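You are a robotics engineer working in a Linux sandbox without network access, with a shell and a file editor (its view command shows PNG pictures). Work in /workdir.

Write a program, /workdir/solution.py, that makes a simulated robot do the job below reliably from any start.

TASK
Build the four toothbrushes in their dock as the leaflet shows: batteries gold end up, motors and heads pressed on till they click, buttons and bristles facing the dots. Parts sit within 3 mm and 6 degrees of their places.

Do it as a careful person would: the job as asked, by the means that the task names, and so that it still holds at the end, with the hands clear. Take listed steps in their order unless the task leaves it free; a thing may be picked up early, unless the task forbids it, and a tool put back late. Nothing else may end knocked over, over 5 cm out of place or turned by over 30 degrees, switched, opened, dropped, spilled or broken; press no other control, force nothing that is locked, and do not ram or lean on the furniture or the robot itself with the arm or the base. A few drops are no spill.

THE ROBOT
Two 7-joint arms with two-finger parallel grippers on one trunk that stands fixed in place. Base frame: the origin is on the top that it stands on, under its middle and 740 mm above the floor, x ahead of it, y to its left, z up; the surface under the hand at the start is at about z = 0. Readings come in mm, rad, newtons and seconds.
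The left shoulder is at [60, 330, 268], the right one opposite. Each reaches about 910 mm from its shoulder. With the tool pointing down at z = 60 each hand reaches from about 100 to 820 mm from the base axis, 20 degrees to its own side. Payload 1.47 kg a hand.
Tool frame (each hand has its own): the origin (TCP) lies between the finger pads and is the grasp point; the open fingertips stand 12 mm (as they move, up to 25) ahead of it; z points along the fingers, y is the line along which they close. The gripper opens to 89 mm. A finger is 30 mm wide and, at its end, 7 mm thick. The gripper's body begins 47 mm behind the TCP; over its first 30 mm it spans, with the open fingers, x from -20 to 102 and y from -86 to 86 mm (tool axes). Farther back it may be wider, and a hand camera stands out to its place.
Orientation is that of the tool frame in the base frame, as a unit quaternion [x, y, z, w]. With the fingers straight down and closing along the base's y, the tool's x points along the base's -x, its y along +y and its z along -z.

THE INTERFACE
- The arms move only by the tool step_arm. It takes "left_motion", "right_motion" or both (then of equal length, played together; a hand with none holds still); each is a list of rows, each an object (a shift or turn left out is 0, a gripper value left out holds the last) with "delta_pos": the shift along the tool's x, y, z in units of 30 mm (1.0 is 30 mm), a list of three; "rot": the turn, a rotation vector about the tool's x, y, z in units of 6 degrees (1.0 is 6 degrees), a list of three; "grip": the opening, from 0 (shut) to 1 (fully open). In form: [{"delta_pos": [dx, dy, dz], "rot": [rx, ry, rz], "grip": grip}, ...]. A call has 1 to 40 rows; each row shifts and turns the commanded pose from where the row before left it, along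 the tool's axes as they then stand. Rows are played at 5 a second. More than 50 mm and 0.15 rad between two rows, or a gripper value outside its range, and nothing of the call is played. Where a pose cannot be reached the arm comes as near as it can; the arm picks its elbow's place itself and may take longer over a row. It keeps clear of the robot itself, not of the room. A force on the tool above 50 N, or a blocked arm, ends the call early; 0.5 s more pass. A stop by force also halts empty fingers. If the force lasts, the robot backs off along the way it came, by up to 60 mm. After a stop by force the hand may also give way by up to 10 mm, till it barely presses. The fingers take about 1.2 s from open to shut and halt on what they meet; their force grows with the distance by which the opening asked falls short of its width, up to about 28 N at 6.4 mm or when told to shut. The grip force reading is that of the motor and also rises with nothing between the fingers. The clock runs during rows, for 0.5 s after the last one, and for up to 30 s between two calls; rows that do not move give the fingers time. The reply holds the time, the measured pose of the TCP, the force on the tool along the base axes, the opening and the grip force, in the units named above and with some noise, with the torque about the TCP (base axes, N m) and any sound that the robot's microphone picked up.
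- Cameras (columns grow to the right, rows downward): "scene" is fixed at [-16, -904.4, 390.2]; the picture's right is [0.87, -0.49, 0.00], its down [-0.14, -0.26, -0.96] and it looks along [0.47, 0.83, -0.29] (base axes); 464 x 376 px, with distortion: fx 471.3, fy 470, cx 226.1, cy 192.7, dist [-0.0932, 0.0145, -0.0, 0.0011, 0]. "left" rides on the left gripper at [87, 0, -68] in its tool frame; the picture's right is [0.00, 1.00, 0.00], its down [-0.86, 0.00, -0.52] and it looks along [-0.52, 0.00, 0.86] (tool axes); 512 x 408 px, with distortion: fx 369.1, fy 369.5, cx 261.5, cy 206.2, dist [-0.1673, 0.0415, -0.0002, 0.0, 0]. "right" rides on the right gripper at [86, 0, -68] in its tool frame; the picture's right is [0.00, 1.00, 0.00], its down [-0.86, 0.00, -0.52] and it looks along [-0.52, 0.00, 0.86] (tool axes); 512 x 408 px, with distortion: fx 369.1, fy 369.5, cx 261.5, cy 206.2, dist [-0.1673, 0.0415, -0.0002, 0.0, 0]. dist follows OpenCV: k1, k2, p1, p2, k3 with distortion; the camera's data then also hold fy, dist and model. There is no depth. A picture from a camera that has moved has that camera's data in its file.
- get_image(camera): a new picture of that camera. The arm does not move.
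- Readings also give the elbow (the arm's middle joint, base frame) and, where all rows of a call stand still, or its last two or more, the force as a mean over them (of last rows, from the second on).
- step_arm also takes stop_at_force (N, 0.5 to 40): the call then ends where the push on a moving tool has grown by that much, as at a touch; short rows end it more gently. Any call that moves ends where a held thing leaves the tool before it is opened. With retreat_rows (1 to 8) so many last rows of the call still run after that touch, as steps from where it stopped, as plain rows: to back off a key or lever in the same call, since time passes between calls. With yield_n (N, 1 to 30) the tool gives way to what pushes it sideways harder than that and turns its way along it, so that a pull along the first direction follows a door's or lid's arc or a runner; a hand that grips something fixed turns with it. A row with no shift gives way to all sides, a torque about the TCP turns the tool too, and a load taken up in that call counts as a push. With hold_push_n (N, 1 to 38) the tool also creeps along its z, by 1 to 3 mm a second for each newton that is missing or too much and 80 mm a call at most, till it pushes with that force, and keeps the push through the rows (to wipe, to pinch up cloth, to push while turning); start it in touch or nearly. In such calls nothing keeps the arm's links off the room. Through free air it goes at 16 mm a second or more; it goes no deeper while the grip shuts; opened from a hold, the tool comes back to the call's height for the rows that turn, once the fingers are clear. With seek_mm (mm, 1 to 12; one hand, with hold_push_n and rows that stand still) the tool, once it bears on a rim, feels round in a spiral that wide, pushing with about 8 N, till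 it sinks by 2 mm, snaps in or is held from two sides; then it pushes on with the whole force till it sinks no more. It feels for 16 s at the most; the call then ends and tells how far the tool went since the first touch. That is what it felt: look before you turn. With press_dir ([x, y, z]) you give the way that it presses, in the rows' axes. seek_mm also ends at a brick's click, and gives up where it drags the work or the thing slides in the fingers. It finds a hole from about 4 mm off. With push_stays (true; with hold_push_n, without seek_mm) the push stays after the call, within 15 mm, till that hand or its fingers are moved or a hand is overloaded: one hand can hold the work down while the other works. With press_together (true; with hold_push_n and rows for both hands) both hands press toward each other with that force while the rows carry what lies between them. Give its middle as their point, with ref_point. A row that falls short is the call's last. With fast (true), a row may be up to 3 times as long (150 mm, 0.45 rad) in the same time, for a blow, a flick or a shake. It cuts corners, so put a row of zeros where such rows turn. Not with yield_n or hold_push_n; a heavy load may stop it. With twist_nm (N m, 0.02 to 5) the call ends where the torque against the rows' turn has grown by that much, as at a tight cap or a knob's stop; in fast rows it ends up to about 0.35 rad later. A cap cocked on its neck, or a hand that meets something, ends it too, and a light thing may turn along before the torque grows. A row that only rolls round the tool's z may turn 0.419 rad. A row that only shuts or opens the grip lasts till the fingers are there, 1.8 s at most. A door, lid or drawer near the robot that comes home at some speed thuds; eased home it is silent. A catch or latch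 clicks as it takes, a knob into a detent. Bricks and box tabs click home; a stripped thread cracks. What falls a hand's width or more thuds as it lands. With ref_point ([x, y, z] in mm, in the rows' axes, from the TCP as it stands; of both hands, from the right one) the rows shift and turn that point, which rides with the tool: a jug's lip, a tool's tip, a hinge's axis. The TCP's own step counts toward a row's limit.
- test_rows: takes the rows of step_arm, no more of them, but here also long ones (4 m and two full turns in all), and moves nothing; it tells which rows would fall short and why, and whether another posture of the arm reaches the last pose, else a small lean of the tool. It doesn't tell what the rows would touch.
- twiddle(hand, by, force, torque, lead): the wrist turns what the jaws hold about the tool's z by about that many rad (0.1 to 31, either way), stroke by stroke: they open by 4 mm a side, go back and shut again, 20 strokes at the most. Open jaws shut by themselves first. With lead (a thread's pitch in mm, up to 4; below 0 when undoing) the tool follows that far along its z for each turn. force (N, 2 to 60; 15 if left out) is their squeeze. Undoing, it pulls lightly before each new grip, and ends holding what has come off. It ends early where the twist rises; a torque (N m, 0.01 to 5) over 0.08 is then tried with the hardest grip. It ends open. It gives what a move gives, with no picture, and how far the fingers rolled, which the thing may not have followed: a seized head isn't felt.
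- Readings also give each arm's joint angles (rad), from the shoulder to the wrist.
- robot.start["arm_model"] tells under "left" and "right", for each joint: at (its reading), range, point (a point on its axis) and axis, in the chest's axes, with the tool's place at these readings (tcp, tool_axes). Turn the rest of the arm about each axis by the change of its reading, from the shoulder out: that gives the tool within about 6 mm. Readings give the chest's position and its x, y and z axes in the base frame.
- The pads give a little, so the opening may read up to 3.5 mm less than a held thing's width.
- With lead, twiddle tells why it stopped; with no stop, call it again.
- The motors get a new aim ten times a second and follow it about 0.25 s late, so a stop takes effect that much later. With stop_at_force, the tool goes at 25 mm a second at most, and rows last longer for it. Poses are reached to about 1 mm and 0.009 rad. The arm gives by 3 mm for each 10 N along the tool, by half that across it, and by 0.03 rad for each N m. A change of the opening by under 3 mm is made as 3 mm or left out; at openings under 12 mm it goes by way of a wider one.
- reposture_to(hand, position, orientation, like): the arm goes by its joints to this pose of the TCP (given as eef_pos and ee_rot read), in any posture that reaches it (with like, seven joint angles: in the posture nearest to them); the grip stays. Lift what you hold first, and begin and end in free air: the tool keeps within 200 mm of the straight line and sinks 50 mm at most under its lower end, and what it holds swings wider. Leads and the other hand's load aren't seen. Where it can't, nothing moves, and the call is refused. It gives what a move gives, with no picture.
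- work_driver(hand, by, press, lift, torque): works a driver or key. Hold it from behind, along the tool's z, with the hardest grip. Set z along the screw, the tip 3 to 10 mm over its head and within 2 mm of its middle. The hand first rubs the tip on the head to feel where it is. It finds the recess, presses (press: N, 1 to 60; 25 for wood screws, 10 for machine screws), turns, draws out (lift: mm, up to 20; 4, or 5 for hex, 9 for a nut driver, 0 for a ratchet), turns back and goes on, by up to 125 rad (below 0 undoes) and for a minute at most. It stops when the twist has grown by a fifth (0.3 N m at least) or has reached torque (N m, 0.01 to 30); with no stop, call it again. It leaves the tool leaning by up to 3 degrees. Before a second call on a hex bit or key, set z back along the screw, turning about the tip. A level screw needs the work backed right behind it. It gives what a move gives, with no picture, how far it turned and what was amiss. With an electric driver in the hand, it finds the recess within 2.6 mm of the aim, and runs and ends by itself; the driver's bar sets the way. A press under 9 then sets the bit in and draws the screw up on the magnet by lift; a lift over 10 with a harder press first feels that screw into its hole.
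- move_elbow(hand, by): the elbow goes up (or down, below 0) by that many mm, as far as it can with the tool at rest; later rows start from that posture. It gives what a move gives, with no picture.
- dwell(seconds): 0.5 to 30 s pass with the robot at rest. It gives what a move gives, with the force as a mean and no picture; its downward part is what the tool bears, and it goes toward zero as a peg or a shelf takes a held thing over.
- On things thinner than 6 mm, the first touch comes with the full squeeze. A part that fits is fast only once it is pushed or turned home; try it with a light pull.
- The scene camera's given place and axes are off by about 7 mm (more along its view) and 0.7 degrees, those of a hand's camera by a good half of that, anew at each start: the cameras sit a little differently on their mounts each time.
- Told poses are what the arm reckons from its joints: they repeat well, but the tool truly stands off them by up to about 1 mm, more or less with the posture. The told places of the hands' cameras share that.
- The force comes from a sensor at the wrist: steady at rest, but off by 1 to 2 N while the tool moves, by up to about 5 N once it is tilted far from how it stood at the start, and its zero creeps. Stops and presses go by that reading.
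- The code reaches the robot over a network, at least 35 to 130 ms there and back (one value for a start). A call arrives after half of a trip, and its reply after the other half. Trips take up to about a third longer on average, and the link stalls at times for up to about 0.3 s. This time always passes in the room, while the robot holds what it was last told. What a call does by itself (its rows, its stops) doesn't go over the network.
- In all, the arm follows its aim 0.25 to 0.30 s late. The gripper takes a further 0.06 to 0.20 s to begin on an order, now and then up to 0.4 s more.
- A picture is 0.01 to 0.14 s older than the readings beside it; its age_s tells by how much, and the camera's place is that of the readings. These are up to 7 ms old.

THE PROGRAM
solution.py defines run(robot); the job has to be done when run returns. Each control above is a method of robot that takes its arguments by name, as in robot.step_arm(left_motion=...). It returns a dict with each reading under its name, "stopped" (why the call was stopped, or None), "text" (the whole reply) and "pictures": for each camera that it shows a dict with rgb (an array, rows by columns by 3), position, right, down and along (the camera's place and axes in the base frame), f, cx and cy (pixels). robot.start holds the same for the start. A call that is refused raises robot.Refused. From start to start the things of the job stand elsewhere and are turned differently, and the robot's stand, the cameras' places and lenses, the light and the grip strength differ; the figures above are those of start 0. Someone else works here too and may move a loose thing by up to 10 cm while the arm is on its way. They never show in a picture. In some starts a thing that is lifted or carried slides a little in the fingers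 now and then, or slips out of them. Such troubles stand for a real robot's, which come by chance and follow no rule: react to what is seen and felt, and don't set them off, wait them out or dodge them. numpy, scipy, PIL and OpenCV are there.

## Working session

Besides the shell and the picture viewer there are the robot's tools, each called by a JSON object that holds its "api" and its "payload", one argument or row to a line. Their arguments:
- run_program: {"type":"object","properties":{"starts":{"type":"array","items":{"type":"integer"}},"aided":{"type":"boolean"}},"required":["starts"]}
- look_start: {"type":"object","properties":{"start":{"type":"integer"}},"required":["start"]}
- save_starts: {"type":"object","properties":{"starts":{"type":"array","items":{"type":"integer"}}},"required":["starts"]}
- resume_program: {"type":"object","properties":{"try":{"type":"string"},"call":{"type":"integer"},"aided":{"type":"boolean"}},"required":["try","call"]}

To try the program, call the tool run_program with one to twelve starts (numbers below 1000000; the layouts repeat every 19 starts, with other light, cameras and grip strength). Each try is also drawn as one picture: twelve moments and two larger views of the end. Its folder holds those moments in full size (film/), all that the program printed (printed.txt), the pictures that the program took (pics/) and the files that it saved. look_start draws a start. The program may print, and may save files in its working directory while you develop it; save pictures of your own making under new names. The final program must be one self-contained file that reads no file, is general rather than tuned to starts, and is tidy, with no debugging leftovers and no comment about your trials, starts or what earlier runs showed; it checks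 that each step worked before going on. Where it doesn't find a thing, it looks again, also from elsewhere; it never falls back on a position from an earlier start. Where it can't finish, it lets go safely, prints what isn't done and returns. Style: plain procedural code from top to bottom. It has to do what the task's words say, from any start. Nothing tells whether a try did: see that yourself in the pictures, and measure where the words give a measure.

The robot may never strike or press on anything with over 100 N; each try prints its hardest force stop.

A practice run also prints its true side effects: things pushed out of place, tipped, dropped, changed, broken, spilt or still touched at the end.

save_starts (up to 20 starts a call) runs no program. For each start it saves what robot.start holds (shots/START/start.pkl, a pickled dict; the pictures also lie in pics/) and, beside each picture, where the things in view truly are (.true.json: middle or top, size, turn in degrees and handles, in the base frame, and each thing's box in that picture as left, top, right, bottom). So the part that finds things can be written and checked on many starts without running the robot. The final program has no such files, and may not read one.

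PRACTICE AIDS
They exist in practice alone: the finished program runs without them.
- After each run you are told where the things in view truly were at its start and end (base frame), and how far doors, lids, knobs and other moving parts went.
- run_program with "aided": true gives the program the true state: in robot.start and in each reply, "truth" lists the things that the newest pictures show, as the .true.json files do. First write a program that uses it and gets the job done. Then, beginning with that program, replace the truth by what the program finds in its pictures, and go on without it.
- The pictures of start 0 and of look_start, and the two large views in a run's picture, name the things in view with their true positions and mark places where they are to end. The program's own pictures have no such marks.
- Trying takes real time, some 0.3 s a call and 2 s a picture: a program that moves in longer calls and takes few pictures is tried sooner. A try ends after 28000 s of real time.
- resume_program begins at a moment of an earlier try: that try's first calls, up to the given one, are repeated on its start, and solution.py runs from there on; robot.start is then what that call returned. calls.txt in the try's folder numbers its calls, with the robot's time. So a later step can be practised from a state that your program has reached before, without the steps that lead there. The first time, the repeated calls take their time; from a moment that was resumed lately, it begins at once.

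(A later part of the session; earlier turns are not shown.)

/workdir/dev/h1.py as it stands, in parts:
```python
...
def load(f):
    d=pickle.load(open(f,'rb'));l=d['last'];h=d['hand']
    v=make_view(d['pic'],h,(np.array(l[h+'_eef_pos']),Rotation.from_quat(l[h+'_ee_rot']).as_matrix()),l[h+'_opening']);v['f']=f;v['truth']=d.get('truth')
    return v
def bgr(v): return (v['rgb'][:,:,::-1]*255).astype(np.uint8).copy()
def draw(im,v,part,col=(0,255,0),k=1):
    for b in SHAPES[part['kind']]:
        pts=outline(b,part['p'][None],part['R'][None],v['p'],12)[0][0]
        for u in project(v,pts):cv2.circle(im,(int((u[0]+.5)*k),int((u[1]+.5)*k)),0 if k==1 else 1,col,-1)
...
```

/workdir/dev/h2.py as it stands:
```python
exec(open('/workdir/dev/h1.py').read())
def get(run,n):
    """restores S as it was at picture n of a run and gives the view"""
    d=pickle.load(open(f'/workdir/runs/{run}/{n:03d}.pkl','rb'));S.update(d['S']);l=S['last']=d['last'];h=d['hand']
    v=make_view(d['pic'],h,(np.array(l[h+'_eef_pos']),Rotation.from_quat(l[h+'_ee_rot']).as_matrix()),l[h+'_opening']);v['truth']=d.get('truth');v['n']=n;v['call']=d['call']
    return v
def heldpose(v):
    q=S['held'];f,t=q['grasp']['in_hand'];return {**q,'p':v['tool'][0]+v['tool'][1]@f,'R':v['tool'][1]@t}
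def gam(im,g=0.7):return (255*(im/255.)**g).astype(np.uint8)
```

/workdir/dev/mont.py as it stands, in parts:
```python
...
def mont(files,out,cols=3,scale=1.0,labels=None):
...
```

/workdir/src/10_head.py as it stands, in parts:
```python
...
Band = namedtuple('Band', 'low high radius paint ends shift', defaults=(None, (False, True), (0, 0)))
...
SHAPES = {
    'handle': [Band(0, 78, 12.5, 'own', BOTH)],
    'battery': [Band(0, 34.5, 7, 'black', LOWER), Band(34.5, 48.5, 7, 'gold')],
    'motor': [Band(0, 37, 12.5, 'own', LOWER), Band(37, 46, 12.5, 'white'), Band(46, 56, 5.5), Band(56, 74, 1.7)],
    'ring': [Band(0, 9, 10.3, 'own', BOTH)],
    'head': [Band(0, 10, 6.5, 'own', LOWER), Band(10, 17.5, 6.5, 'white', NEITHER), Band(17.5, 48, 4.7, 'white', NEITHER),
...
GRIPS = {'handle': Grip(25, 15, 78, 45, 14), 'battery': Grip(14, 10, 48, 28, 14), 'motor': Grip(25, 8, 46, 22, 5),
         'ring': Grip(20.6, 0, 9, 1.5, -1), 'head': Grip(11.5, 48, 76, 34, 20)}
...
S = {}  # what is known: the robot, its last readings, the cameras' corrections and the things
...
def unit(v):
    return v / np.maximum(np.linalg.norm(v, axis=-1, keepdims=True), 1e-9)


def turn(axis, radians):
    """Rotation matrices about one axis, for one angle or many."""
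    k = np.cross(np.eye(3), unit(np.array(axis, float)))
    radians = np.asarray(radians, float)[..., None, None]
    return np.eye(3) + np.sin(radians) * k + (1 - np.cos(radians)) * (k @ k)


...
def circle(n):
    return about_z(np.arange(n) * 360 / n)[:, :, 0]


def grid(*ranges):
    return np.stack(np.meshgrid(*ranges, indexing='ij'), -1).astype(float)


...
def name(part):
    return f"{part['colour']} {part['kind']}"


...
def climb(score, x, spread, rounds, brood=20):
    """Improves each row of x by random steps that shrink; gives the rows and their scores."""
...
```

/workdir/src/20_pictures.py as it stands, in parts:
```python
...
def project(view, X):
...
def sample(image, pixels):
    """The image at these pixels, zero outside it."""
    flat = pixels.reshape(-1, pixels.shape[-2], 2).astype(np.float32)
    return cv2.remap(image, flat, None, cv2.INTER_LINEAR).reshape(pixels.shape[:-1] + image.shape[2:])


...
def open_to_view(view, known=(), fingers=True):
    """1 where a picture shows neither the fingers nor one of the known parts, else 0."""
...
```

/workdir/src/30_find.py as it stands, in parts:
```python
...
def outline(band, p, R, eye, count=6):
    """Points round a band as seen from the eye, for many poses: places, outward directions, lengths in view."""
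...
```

```bash
cd /workdir && export OMP_NUM_THREADS=1 OPENBLAS_NUM_THREADS=1 && cat dev/mont.py && cat > dev/q1.py <<'E'
exec(open('/workdir/dev/h2.py').read())
ims=[];L=[]
for n in map(int,sys.argv[2:]):
    v=get(sys.argv[1],n);im=gam(bgr(v))
    if S['held']:draw(im,v,heldpose(v))
    ims.append(im[60:,130:390]);L.append(str(n))
mont(ims,'v/a.png',5,1.4,L)
E
python3 dev/q1.py 013_start0 29 36 57 64 92 104 154 161 201 208; head -c 5000 runs/013_start0/log.txt
```

```text
import sys,cv2,numpy as np
def mont(files,out,cols=3,scale=1.0,labels=None):
    ims=[cv2.imread(f) if isinstance(f,str) else f for f in files]
    ims=[cv2.resize(i,None,fx=scale,fy=scale,interpolation=cv2.INTER_CUBIC if scale>1 else cv2.INTER_AREA) for i in ims]
    h=max(i.shape[0] for i in ims);w=max(i.shape[1] for i in ims)
    rows=(len(ims)+cols-1)//cols
    M=np.zeros((rows*h,cols*w,3),np.uint8)
    for k,i in enumerate(ims):
        i=i.copy()
        lab=labels[k] if labels else (files[k][-28:] if isinstance(files[k],str) else str(k))
        cv2.putText(i,lab,(3,14),0,0.45,(0,255,255),1)
        M[k//cols*h:k//cols*h+i.shape[0],k%cols*w:k%cols*w+i.shape[1]]=i
    cv2.imwrite(out,M)
if __name__=='__main__':
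    mont(sys.argv[4:],sys.argv[1],int(sys.argv[2]),float(sys.argv[3]))
[0|0] > get_bearings
[32|7]  calibrate left (view,view,view,view) -> True [ 0.6  2.6 -2.7 -0.6 -0.5  0.5] [330.1 -30.9  48. ] -0.0
[77|19]  calibrate right (view,view,view,view) -> True [-4.4 -2.3 -4.4 -0.7 -0.5  0.4] [330.5 -30.9  48. ] 0.1
[93|24]  find_parts (view,view,view,view) (blue handle,gold battery,blue motor,yellow ring) -> None ha:58 ba:39 mo:62 ri:69 he:41 ha:56 ba:55 mo:55 ri:67 he:38 ha:75 ba:46 mo:71 ri:66 he:35 ha:57 ba:56 mo:65 ri:77 he:37
[93|24] > install blue handle
[93|24]  > inspect blue handle
[105|27]   refine blue handle (view,view,view) -> None score 0.58 mid [472.8 360.   51. ] tilt 0 head 0
[105|27]   bore_shows blue handle (view,view,view) (gold battery,blue motor,yellow ring,blue head) -> 0.98 
[105|27]   bore_shows blue handle (view,view,view) (gold battery,blue motor,yellow ring,blue head) -> 0.00 
[114|28]   refine blue handle (view) 1 -> None score 0.58 mid [473.  359.7  51. ] tilt 0 head 0
[114|28]   shows blue handle (view) -> 0.46 
[122|28]  pick blue handle -> (left,True) in_hand [ 0.   0.  70.4] axis [  0.    0.  -57.3] cost 0.0 R(yaw 0.0 pitch 0.0) op 24.8
[122|28]  > insert left blue handle
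[130|29]   fit_held blue handle view -> 0.21 in_hand [-28.9  -0.1  63.4] axis [ 25.3  -0.1 -51.4]
[130|29]   fit_dock (view) -> True 
[130|29]   fit_target blue handle view [330.1  58.8   0. ] -> [330.1  58.7   0. ] 
[137|30]   fit_held blue handle view -> 0.27 in_hand [-19.7   0.7  82.9] axis [ -0.   -0.3 -57.3]
[137|30]   fit_target blue handle view [330.1  58.7   0. ] -> [330.1  58.7   0. ] 
[141|30]     stop [310.2, 58.7, 118.1] [-0.1, 0.5, 0.9]  []
[143|30]  let_go left blue handle docked -> None [330.2  58.9  35.2] tilt 0.3
[145|31]  shows blue handle (view) -> 0.16 
[145|31]  seated blue handle [-0.   0.6  1. ] 0.39 0.16
[145|31] > install pink handle
[145|31]  > inspect pink handle
[157|34]   refine pink handle (view,view,view) -> None score 0.63 mid [509.3 -50.2  51. ] tilt 0 head 0
[157|34]   bore_shows pink handle (view,view,view) (blue handle,gold battery,blue motor,yellow ring) -> 0.97 
[157|34]   bore_shows pink handle (view,view,view) (blue handle,gold battery,blue motor,yellow ring) -> 0.00 
[163|35]   refine pink handle (view) 1 -> None score 0.63 mid [509.7 -49.9  51. ] tilt 0 head 0
[163|35]   shows pink handle (view) -> 0.48 
[168|35]  pick pink handle -> (right,True) in_hand [ 0.   0.  71.1] axis [  0.    0.  -57.3] cost 0.0 R(yaw 0.0 pitch 0.0) op 23.9
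[168|35]  > insert right pink handle
[174|36]   fit_held pink handle view -> 0.29 in_hand [-6.5 -0.4 81.3] axis [ 11.9   0.  -56.1]
[174|36]   fit_dock (view) -> True 
[174|36]   fit_target pink handle view [330.   -0.8   0. ] -> [329.9  -1.    0. ] 
[181|37]   fit_held pink handle view -> 0.27 in_hand [-8.8 -0.5 83. ] axis [ 28.    0.1 -50. ]
[181|37]   fit_target pink handle view [329.9  -1.    0. ] -> [330.3  -0.9   0. ] 
[186|37]     stop [361.7, -0.2, 103.6] [-1.6, 0.0, 1.3]  []
[188|37]  let_go right pink handle docked -> None [328.6  -0.3  27. ] tilt 0.4
[190|38]  shows pink handle (view) -> 0.34 
[190|38]  seated pink handle [-0.7 -0.2 -0. ] 0.58 0.34
[190|38] > install orange handle
[190|38]  > inspect orange handle
[204|41]   refine orange handle (view,view,view) -> None score 0.70 mid [368.1 238.9  51. ] tilt 0 head 0
[204|41]   bore_shows orange handle (view,view,view) (blue handle,gold battery,blue motor,yellow ring) -> 0.98 
[204|41]   bore_shows orange handle (view,view,view) (blue handle,gold battery,blue motor,yellow ring) -> 0.00 
[210|42]   refine orange handle (view) 1 -> None score 0.70 mid [368.4 238.9  51. ] tilt 0 head 0
[210|42]   shows orange handle (view) -> 0.46 
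[218|42]  pick orange handle -> (left,True) in_hand [ 0.   0.  70.1] axis [  0.    0.  -57.3] cost 0.0 R(yaw 0.0 pitch 0.0) op 23.9
[218|42]  > insert left orange handle
[224|43]   fit_held orange handle view -> 0.28 in_hand [-1.5 -1.1 70.2] axis [  1.8   0.2 -57.3]
[224|43]   fit_dock (view) -> True 
[224|43]   fit_target orange handle view [330.1 -61.    0. ] -> [330.1 -61.    0. ] 
[229|44]   fit_held orange handle view -> 0.28 in_hand [-0.  -1.1 66.6] axis [  5.3   0.1 -57.1]
[229|44]   fit_target orange handle view [330.1 -61.    0. ] -> [330.2 -61.2   0. ] 
[231|44]     stop [334.9, -60.7, 93.5] [0.0, -0.4, -0.8]  []
[233|44]  let_go left orange handle docked -> None [328.7 -61.8  27.2] tilt 0.1
[235|45]  shows orange handle (view) -> 0.30 
[235|45]  seated orange handle [-0.2 -0.8 -1.4] 0.93 0.3
[235|45] > install teal handle
[235|45]  > inspect teal handle
[248|48]   refine teal handle (view,view,view) -> None score 0.61 mid [353. 320.  51.] tilt 0 head 0
[248|48]   bore_shows teal handle (view,view,view) (blue handle,gold battery,blue motor,yellow ring) -> 0.97 
[248|48]   bore_shows teal handle (view,view,view) (blue handle,gold battery,blue motor,yellow ring) -> 0.00 
[254|49]   refine teal handle (view) 1 -> None score 0.61 mid [352.9 320.   50.9] tilt 0 head 0
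[254|49]   shows teal handle (view) -> 0.39 
[262|4
```

View /workdir/v/a.png

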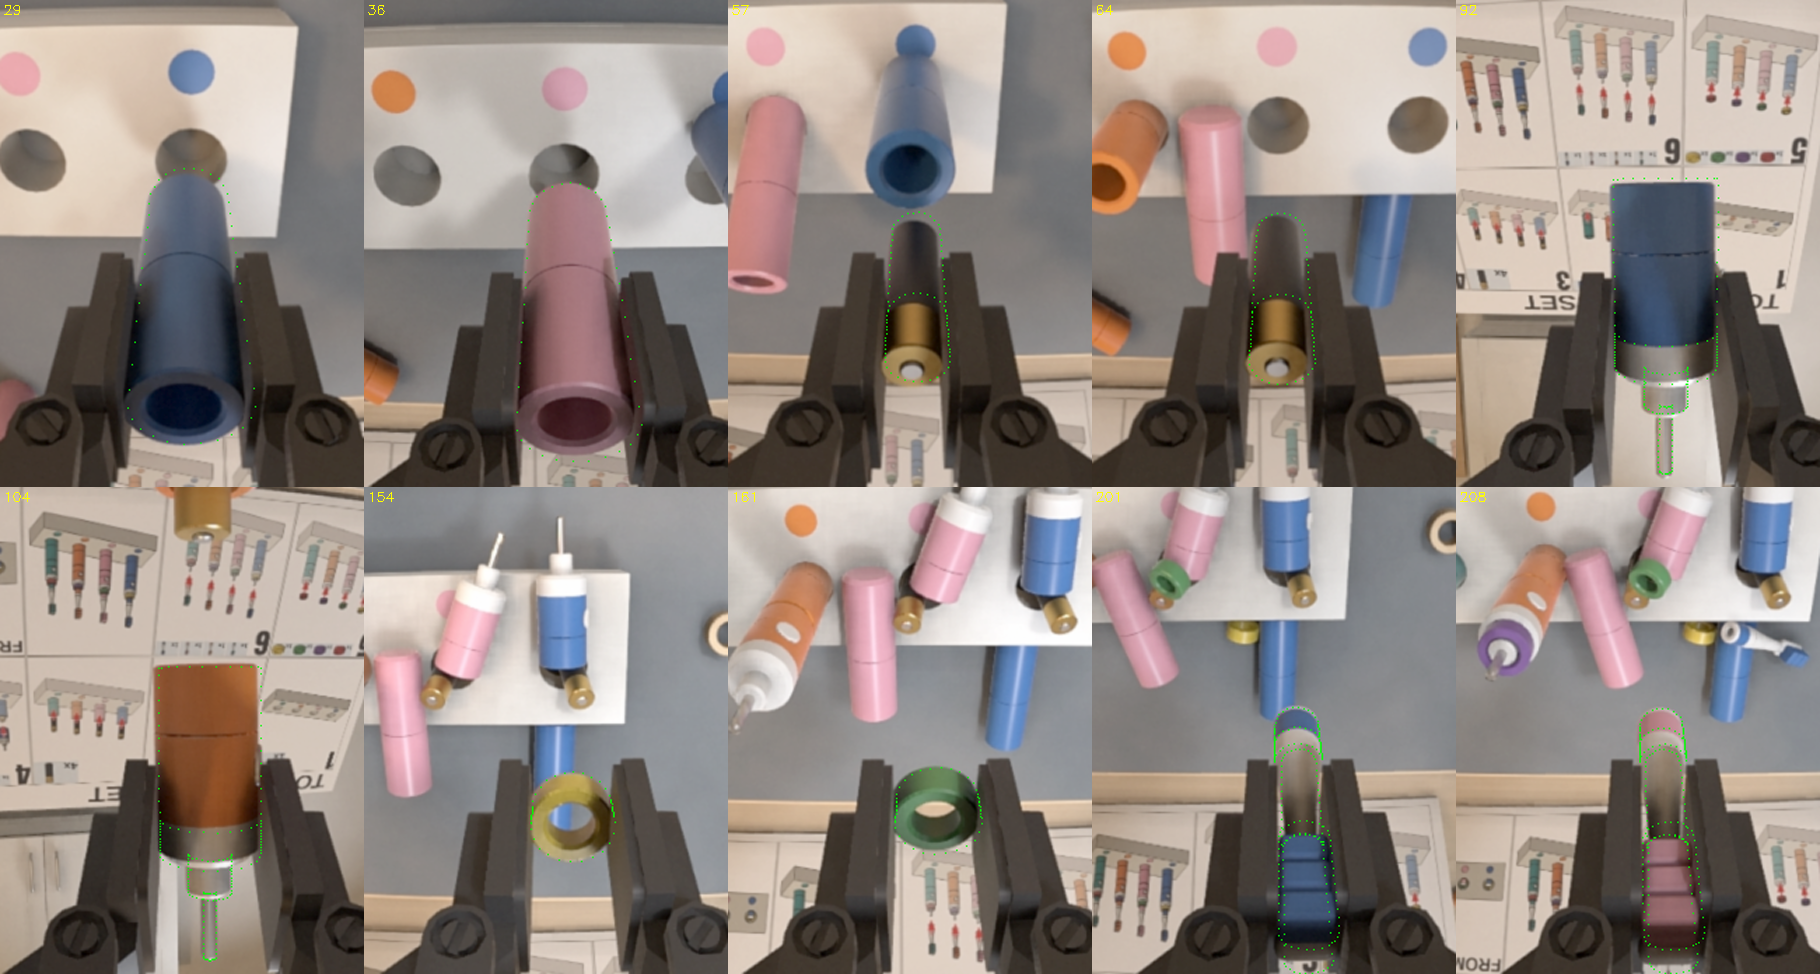

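```bash
cd /workdir && export OMP_NUM_THREADS=1 OPENBLAS_NUM_THREADS=1 && cat > dev/q2.py <<'E'
exec(open('/workdir/dev/h2.py').read())
INNER={'handle':[Band(78,78,8),Band(78,78,12.3)],'ring':[Band(9,9,6.2),Band(9,9,10.1)],'battery':[Band(48.5,48.5,7),Band(50,50,2.6)],'motor':[],'head':[]}
def edge_map(view,blur):
    smooth=cv2.GaussianBlur(view['lab'],(0,0),blur)
    gy,gx=np.gradient(smooth,axis=(0,1))
    T=np.stack([(gx*gx).sum(2),2*(gx*gy).sum(2),(gy*gy).sum(2)],2)
    return T/(cv2.GaussianBlur(T[...,0]+T[...,2],(0,0),2.5*blur)+(1.0/blur)**2)[...,None]
def support(bands,p,R,view,T,mask):
    lines=[outline(b,p,R,view['p'],7) for b in bands]
    pts,nor,ln=(np.concatenate([l[i] for l in lines],1) for i in range(3))
    u=project(view,pts);n=unit(project(view,pts+0.1*nor)-u)
    e=np.sqrt(np.maximum((sample(T,u)*np.stack([n[...,0]**2,n[...,0]*n[...,1],n[...,1]**2],-1)).sum(2),0))
    w=np.minimum(ln,25)*sample(mask,u)
    return (w*e).sum(1)/(w.sum(1)+20)
if __name__=='__main__':
  ims=[];L=[]
  for n in map(int,sys.argv[2:]):
    v=get(sys.argv[1],n);q=heldpose(v);k=q['kind'];bands=SHAPES[k]+INNER[k]
    tp,tR=v['tool'];p,R=q['p'],q['R'];mask=open_to_view(v,fingers=False)
    pivot=p+R[:,2]*(GRIPS[k].low+GRIPS[k].high)/2
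    def slid(x):
        spin=turn(tR[:,1],np.radians(x[:,3]))
        return pivot+spin@(p-pivot)+x[:,:3]@tR.T,spin@R
    t0=time.time()
    x=grid(np.arange(-12,12.1,1.5),[0],np.arange(-12,21,1.5),np.arange(-30,31,4)).reshape(-1,4)+[0.7,0,0.7,0]
    T=edge_map(v,3);sc=np.concatenate([support(bands,*slid(c),v,T,mask) for c in np.array_split(x,6)])
    x=np.r_[np.zeros((1,4)),x[np.argsort(-sc)[:30]]]
    for blur,sp in((2,1),(1.2,0.4)):
        T=edge_map(v,blur)
        x,sc=climb(lambda r:support(bands,*slid(r),v,T,mask),x,np.tile([sp,0.6*sp,sp,2*sp],(len(x),1)),6)
    b=sc.argmax();far=np.linalg.norm((x-x[b])/[1,9,1,2],axis=1)>4
    j=np.argmax(sc*far)
    print(n,k,'prior-climb',x[0].round(1),'%.2f'%sc[0],'best',x[b].round(1),'%.2f'%sc[b],'other',x[j].round(1),'%.2f'%sc[j],'t %.1f'%(time.time()-t0))
    im=gam(bgr(v));(pp,),(RR,)=slid(x[b][None])
    im=cv2.resize(im,None,fx=2,fy=2,interpolation=cv2.INTER_CUBIC)
    for bb in bands:
        for u in project(v,outline(bb,pp[None],RR[None],v['p'],10)[0][0]):cv2.circle(im,(int(2*u[0]+1),int(2*u[1]+1)),1,(0,255,0),-1)
    ims.append(im[300:,390:660]);L.append(str(n))
  mont(ims,'v/a.png',7,1,L)
E
python3 dev/q2.py 013_start0 29 36 43 50 57 64 71 78 92 104 121 126 134 139 154 161 168 175 201 208 215
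```

```text
29 handle prior-climb [-1.2 -1.4  0.1 -1.3] 1.09 best [-2.6 -1.3  1.4 -0.5] 1.12 other [-7.6 -1.1  5.1  4.4] 0.99 t 0.4
36 handle prior-climb [ 0.1 -0.5  1.3 -0.9] 1.11 best [-0.2 -0.5  1.5 -0.8] 1.11 other [ 4.7 -0.5 -2.1 -4.7] 0.99 t 0.4
43 handle prior-climb [-1.2 -1.1  0.9 -0.8] 1.16 best [-1.7 -1.2  1.3 -0.4] 1.17 other [ 3.5 -1.3 -2.8 -5.2] 1.02 t 0.4
50 handle prior-climb [-1.5 -1.2  0.4 -0.6] 1.14 best [-2.2 -1.1  1.1 -0.3] 1.14 other [-7.4 -1.2  5.   4.8] 1.00 t 0.4
57 battery prior-climb [-4.  -1.2  1.6  0.8] 1.15 best [-6.  -1.1  3.8  1.6] 1.19 other [  1.6  -0.7  20.3 -33. ] 1.17 t 0.5
64 battery prior-climb [-0.4 -1.1 -1.2 -0.5] 0.97 best [ 11.5  -0.9  17.9 -30.4] 1.17 other [ 14.2  -0.8  13.3 -30.4] 1.15 t 0.5
71 battery prior-climb [-1.2 -0.9  0.3 -4.5] 0.93 best [-5.2 -1.1  6.8  3.3] 1.02 other [-1.2 -0.9  0.3 -4.5] 0.93 t 0.6
78 battery prior-climb [-0.  -0.9 -0.3 -0.4] 0.99 best [-6.  -1.3  6.9  3.1] 1.12 other [  4.8  -1.   19.7 -32.4] 1.00 t 0.5
92 motor prior-climb [-2.4 -0.4  1.7 -2. ] 1.10 best [-2.2 -0.4  1.5 -2. ] 1.10 other [-5.1 -0.3  4.  -5.1] 0.94 t 0.6
104 motor prior-climb [-0.8 -0.6  2.3 -1.6] 1.04 best [-1.  -0.6  2.4 -2. ] 1.04 other [-0.6 -0.6 -0.  -9.7] 0.94 t 0.6
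121 motor prior-climb [-1.   0.8  0.2 -0.3] 1.09 best [-1.   0.8  0.2 -0.3] 1.09 other [ 0.6  0.9  1.7 10.9] 1.02 t 0.5
126 motor prior-climb [ 0.2 -0.7 -0.7 -2.3] 0.94 best [-2.9 -0.5  3.3 -0.7] 1.00 other [  5.7  -1.   12.8 -33.1] 0.97 t 0.5
134 motor prior-climb [-0.8 -0.1  0.1  1.9] 0.92 best [-2.6  0.   1.1  0.8] 0.92 other [-5.9  0.2 22.8 32.4] 0.80 t 0.5
139 motor prior-climb [-1.1 -0.4  1.3 -0.4] 1.05 best [-1.7 -0.4  1.8 -2.1] 1.07 other [-1.1 -0.4  1.3 -0.4] 1.05 t 0.6
154 ring prior-climb [-0.  -0.6 -0.1 -1.8] 1.11 best [  2.4  -1.   -2.9 -32.6] 1.18 other [ -5.7  -0.3   3.2 -30.5] 1.14 t 0.4
161 ring prior-climb [-1.  -0.6  2.3 -2.9] 1.17 best [-2.2 -0.5  3.4 -4. ] 1.19 other [-4.8 -0.4  5.7 -8.5] 1.11 t 0.4
168 ring prior-climb [-1.7 -0.5  1.3 -2.8] 1.14 best [-4.2 -0.2  3.7 -4.6] 1.19 other [-0.6 -0.8 -0.7  9.5] 0.98 t 0.4
175 ring prior-climb [-1.4 -0.5  2.3 -1.7] 1.13 best [-3.3 -0.3  4.3 -6. ] 1.16 other [-0.7 -0.7  1.   6.6] 0.96 t 0.4
201 head prior-climb [-1.8 -0.1  2.2 -0.2] 0.92 best [-0.9 -0.   1.3 -0.6] 0.92 other [-5.  -0.   4.4  1.7] 0.91 t 0.7
208 head prior-climb [ 0.2 -0.2 -1.1 -0.2] 0.90 best [ 3.3 -0.3 -3.5 -1.9] 0.91 other [ 8.5 -1.  -8.4 -3.8] 0.91 t 0.6
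215 head prior-climb [-0.5 -0.   1.3 -0.6] 0.91 best [-7.8  0.   6.8  3.7] 0.93 other [ 6.1 -0.6 -5.1 -2.9] 0.93 t 0.7
```

View /workdir/v/a.png

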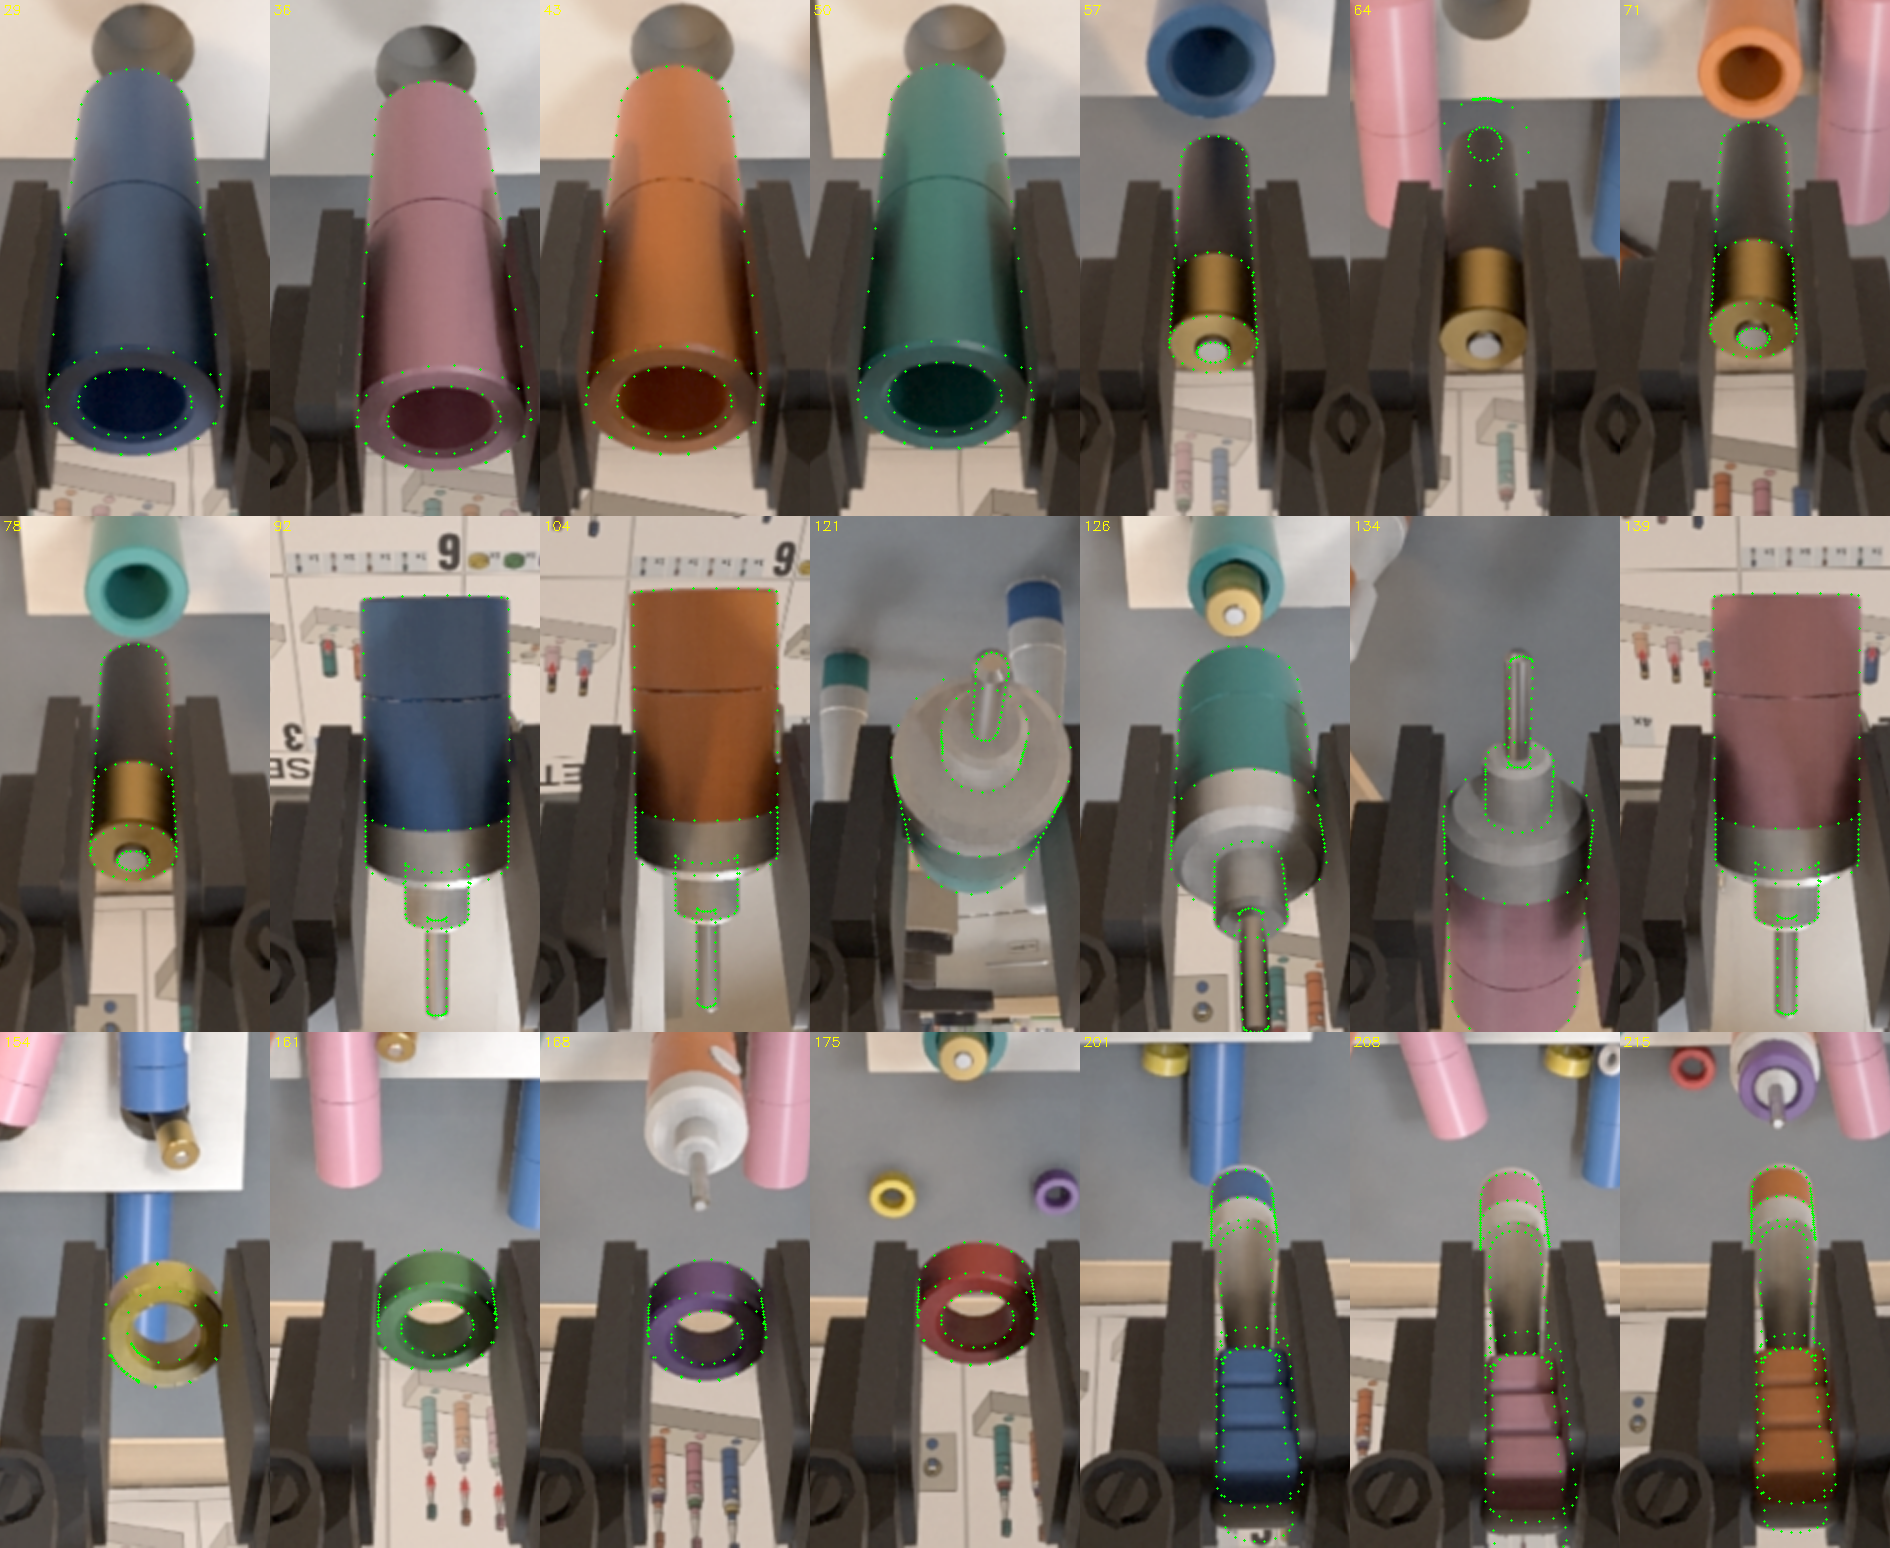

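```bash
cd /workdir && export OMP_NUM_THREADS=1 OPENBLAS_NUM_THREADS=1 && cat > dev/q3.py <<'E'
exec(open('/workdir/dev/h2.py').read())
for n in map(int,sys.argv[2:]):
    v=get(sys.argv[1],n);q=heldpose(v)
    c=q['p']+q['R'][:,2]*{'handle':39,'battery':25,'motor':37,'ring':4.5,'head':38}[q['kind']]
    T=sorted([t for t in v['truth'] if 'centre' in t],key=lambda t:np.linalg.norm(t['centre']-c))
    print(n,name(q),c,len(v['truth']),{k:x for k,x in T[0].items() if 'box' not in k})
E
python3 dev/q3.py 013_start0 29 36 57 64 92 104 154 161 201 208; cat runs/013_start0/calls.txt | sed -n 118,146p | cut -c1-170
```

```text
29 blue handle [329.98  58.21 116.62] 16 {'name': 'blue brush handle', 'centre': [331.0, 58.0, 117.0], 'size': [25.0, 25.0, 78.0], 'yaw': 10.0, 'tilt': 0, 'foot_top_z': [78.0, 156.0]}
36 pink handle [328.61  -0.67 117.81] 16 {'name': 'pink brush handle', 'centre': [328.0, 0.0, 118.0], 'size': [25.0, 25.0, 78.0], 'yaw': 147.0, 'tilt': 1, 'foot_top_z': [79.0, 157.0]}
57 gold battery [330.61  58.7  152.78] 16 {'name': 'toothbrush battery', 'centre': [332.0, 59.0, 153.0], 'size': [14.0, 14.0, 50.0], 'yaw': -150.0, 'tilt': 1, 'foot_top_z': [128.0, 178.0]}
64 gold battery [329.81  -0.3  152.74] 16 {'name': 'toothbrush battery', 'centre': [329.0, 0.0, 153.0], 'size': [14.0, 14.0, 50.0], 'yaw': 80.0, 'tilt': 1, 'foot_top_z': [128.0, 178.0]}
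92 blue motor [330.52  59.44 178.33] 16 {'name': 'blue brush motor', 'centre': [330.0, 59.0, 180.0], 'size': [25.0, 25.0, 74.0], 'yaw': 167.0, 'tilt': 0, 'foot_top_z': [143.0, 217.0]}
104 orange motor [329.88 -60.53 179.16] 16 {'name': 'toothbrush battery', 'centre': [329.0, -61.0, 87.0], 'size': [14.0, 14.0, 50.0], 'yaw': -125.0, 'tilt': 0, 'foot_top_z': [62.0, 112.0]}
154 yellow ring [330.39  57.85 207.1 ] 16 {'name': 'yellow name ring', 'centre': [330.0, 58.0, 207.0], 'size': [19.0, 19.0, 9.0], 'yaw': 173.0, 'tilt': 0, 'foot_top_z': [203.0, 212.0]}
161 green ring [330.46  -0.09 206.61] 16 {'name': 'green name ring', 'centre': [330.0, 0.0, 207.0], 'size': [19.0, 19.0, 9.0], 'yaw': 109.0, 'tilt': 0, 'foot_top_z': [202.0, 211.0]}
201 blue head [330.64  59.14 240.45] 16 {'name': 'blue brush head', 'centre': [327.0, 59.0, 241.0], 'size': [13.0, 17.0, 76.0], 'yaw': -90.0, 'tilt': 0, 'foot_top_z': [203.0, 279.0]}
208 pink head [331.    -1.14 239.52] 16 {'name': 'pink brush head', 'centre': [328.0, -1.0, 240.0], 'size': [13.0, 17.0, 76.0], 'yaw': -90.0, 'tilt': 1, 'foot_top_z': [202.0, 278.0]}
118 183.1 s step_arm
119 183.9 s step_arm
120 186.4 s step_arm
121 187.8 s step_arm
122 189.4 s step_arm
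123 191.4 s step_arm
124 193.2 s reposture_to
125 195.0 s reposture_to
126 196.9 s reposture_to
127 204.0 s step_arm
128 204.1 s test_rows
129 205.2 s dwell
130 205.2 s get_image
131 206.9 s step_arm
132 207.7 s step_arm
133 208.5 s step_arm
134 209.4 s step_arm
135 210.2 s step_arm
136 211.2 s dwell
137 211.4 s get_image
138 213.2 s step_arm
139 214.0 s step_arm
140 214.8 s step_arm
141 218.3 s step_arm
142 219.5 s step_arm
143 221.1 s step_arm
144 222.2 s dwell
145 222.2 s get_image
146 223.4 s step_arm
```

```bash
cd /workdir && grep -n "orange motor" runs/013_start0/log.txt | head -3; awk '/> install orange motor/{f=1} f{print; n++} n>42{exit}' runs/013_start0/log.txt | cut -c1-170; cat runs/013_start0/printed.txt | tail -20
```

```text
211:[644|99] > install orange motor
212:[644|99]  > inspect orange motor
213:[657|102]   refine orange motor (view,view,view) -> None score 0.64 mid [ 467.4 -118.8   23.1] tilt 90 head -131
[644|99] > install orange motor
[644|99]  > inspect orange motor
[657|102]   refine orange motor (view,view,view) -> None score 0.64 mid [ 467.4 -118.8   23.1] tilt 90 head -131
[667|103]   refine orange motor (view) 1 -> None score 0.64 mid [ 467.3 -119.3   23. ] tilt 89 head -131
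[667|103]   shows orange motor (view) -> 0.57 
[671|103]  pick orange motor -> (right,True) in_hand [31.  -0.  40.1] axis [-49.4  -0.  -29.1] cost 6.2 R(yaw -131.3 pitch 30.0) op 24.4
[671|103]  > insert right orange motor
[673|103]   REFUSED reposture_to it found no way there; nothing moved
[675|103]   REFUSED reposture_to it found no way there; nothing moved
[677|103]   REFUSED reposture_to it found no way there; nothing moved
[679|103]   REFUSED reposture_to it found no way there; nothing moved
[682|103]   REFUSED reposture_to it found no way there; nothing moved
[683|103]   REFUSED reposture_to it found no way there; nothing moved
[684|103]   REFUSED reposture_to it found no way there; nothing moved
[686|103]   REFUSED reposture_to it found no way there; nothing moved
[688|103]   REFUSED reposture_to it found no way there; nothing moved
[693|104]   fit_held orange motor view -> 0.29 in_hand [29.5 -0.6 42.8] axis [-52.7   0.  -22.5]
[693|104]   fit_dock (view) -> False 
[693|104]   fit_target orange motor view [329.8 -61.    0. ] -> [330.5 -61.3   0. ] 
[698|105]   fit_held orange motor view -> 0.36 in_hand [29.4 -0.6 42.8] axis [-52.5   0.  -22.9]
[698|105]   fit_target orange motor view [330.5 -61.3   0. ] -> [330.3 -60.9   0. ] 
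[704|105]     stop [304.8, -66.7, 153.4] [1.0, -0.4, 1.3]  []
[711|105]     stop [304.9, -66.8, 153.6] [0.8, -0.4, 1.1]  []
[714|105]     stop [304.5, -66.5, 153.9] [1.1, -0.4, 1.3]  []
[721|105]     stop [303.1, -65.9, 154.2] [0.9, -0.4, 1.4]  []
[728|105]     stop [303.2, -67.8, 154.3] [0.9, -0.4, 1.3]  []
[732|105]     stop [303.9, -67.4, 153.7] [0.7, -0.4, 1.3]  []
[735|105]     stop [306.0, -67.0, 144.7] [1.0, -0.3, 1.0]  []
[737|105]  let_go right orange motor docked -> None [332.8 -60.7 100.7] tilt 0.4
[739|106]  shows orange motor (view) -> 0.42 
[739|106]  seated orange motor [ 0.   0.2 -0.3] 0.77 0.42
[739|106]  > click_motor right orange motor
[754|107]   button_bearing orange motor view -> -110.76 
[765|108]   button_bearing orange motor view -> -110.17 
[774|109]   button_bearing orange motor view -> -110.89 
[785|110]   button_bearing orange motor view -> -110.62 
[793|111]   button_bearing orange motor view -> -109.41 
[803|112]   button_bearing orange motor view -> -111.18 
[811|113]   button_bearing orange motor view -> -110.70 
[818|114]   button_bearing orange motor view -> -111.21 
[829|115]   button_bearing orange motor view -> -112.42 
[839|116]   button_bearing orange motor view -> -109.24 
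[844|116]   TROUBLE click_motor the orange motor would not click on with its button to the dot
the gold battery would not go in
the blue motor would not click on with its button to the dot
the pink motor is not where it was
the orange motor would not click on with its button to the dot
the teal motor would not click on with its button to the dot
the pink motor sits badly in the fingers
the pink motor would not click on with its button to the dot
the yellow ring has slid too far in the fingers
the purple ring would not go in
the purple ring cannot be brought to its place
```

```bash
cd /workdir && export OMP_NUM_THREADS=1 OPENBLAS_NUM_THREADS=1 && cat > dev/q4.py <<'E'
exec(open('/workdir/dev/h2.py').read())
ims=[];L=[]
for n in map(int,sys.argv[3:]):
    v=get(sys.argv[1],n);im=gam(bgr(v),0.85)
    if S['held']:draw(im,v,heldpose(v))
    ims.append(im);L.append(str(n))
c=int(sys.argv[2]);mont(ims,'v/a.png',c,min(1.2,3.2/c),L)
E
python3 dev/q4.py 013_start0 3 104 105 106 107 108 109; sed -n 671,696p runs/013_start0/calls.txt | tr '\n' ';'; python3 - <<'E'
import pickle
for n in (106,107,108,109,116):
    d=pickle.load(open(f'/workdir/runs/013_start0/{n}.pkl','rb'))
    print(n,d['last']['right_eef_pos'],d['last']['right_opening'],[ (t['name'],t['centre'],t['yaw'],t['tilt']) for t in d['truth'] if 'orange' in t['name'] and ('motor' in t['name'] or 'handle' in t['name'])])
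E
```

```text
671 952.9 s step_arm;672 954.3 s step_arm;673 955.4 s step_arm;674 956.6 s step_arm;675 957.8 s step_arm;676 958.9 s step_arm;677 961.0 s reposture_to;678 962.1 s step_arm;679 963.2 s step_arm;680 966.1 s reposture_to;681 968.4 s reposture_to;682 968.4 s test_rows;683 969.5 s dwell;684 969.6 s get_image;685 971.5 s step_arm;686 972.3 s step_arm;687 973.1 s step_arm;688 974.2 s dwell;689 974.2 s get_image;690 975.3 s step_arm;691 976.1 s step_arm;692 977.0 s step_arm;693 977.8 s step_arm;694 978.6 s step_arm;695 980.4 s step_arm;696 981.2 s step_arm;106 [305.7, -66.6, 189.9] 34.7 [('orange brush handle', [330.0, -60.0, 59.0], 146.0, 0)]
107 [329.4, -60.3, 152.5] 34.7 [('orange brush handle', [330.0, -60.0, 59.0], 146.0, 0)]
108 [329.5, -61.2, 152.4] 34.7 [('orange brush handle', [330.0, -60.0, 59.0], 145.0, 0)]
109 [330.1, -60.8, 153.1] 34.7 [('orange brush handle', [330.0, -60.0, 59.0], 145.0, 0)]
116 [329.8, -61.0, 153.3] 34.7 [('orange brush handle', [330.0, -60.0, 59.0], 144.0, 0)]
```

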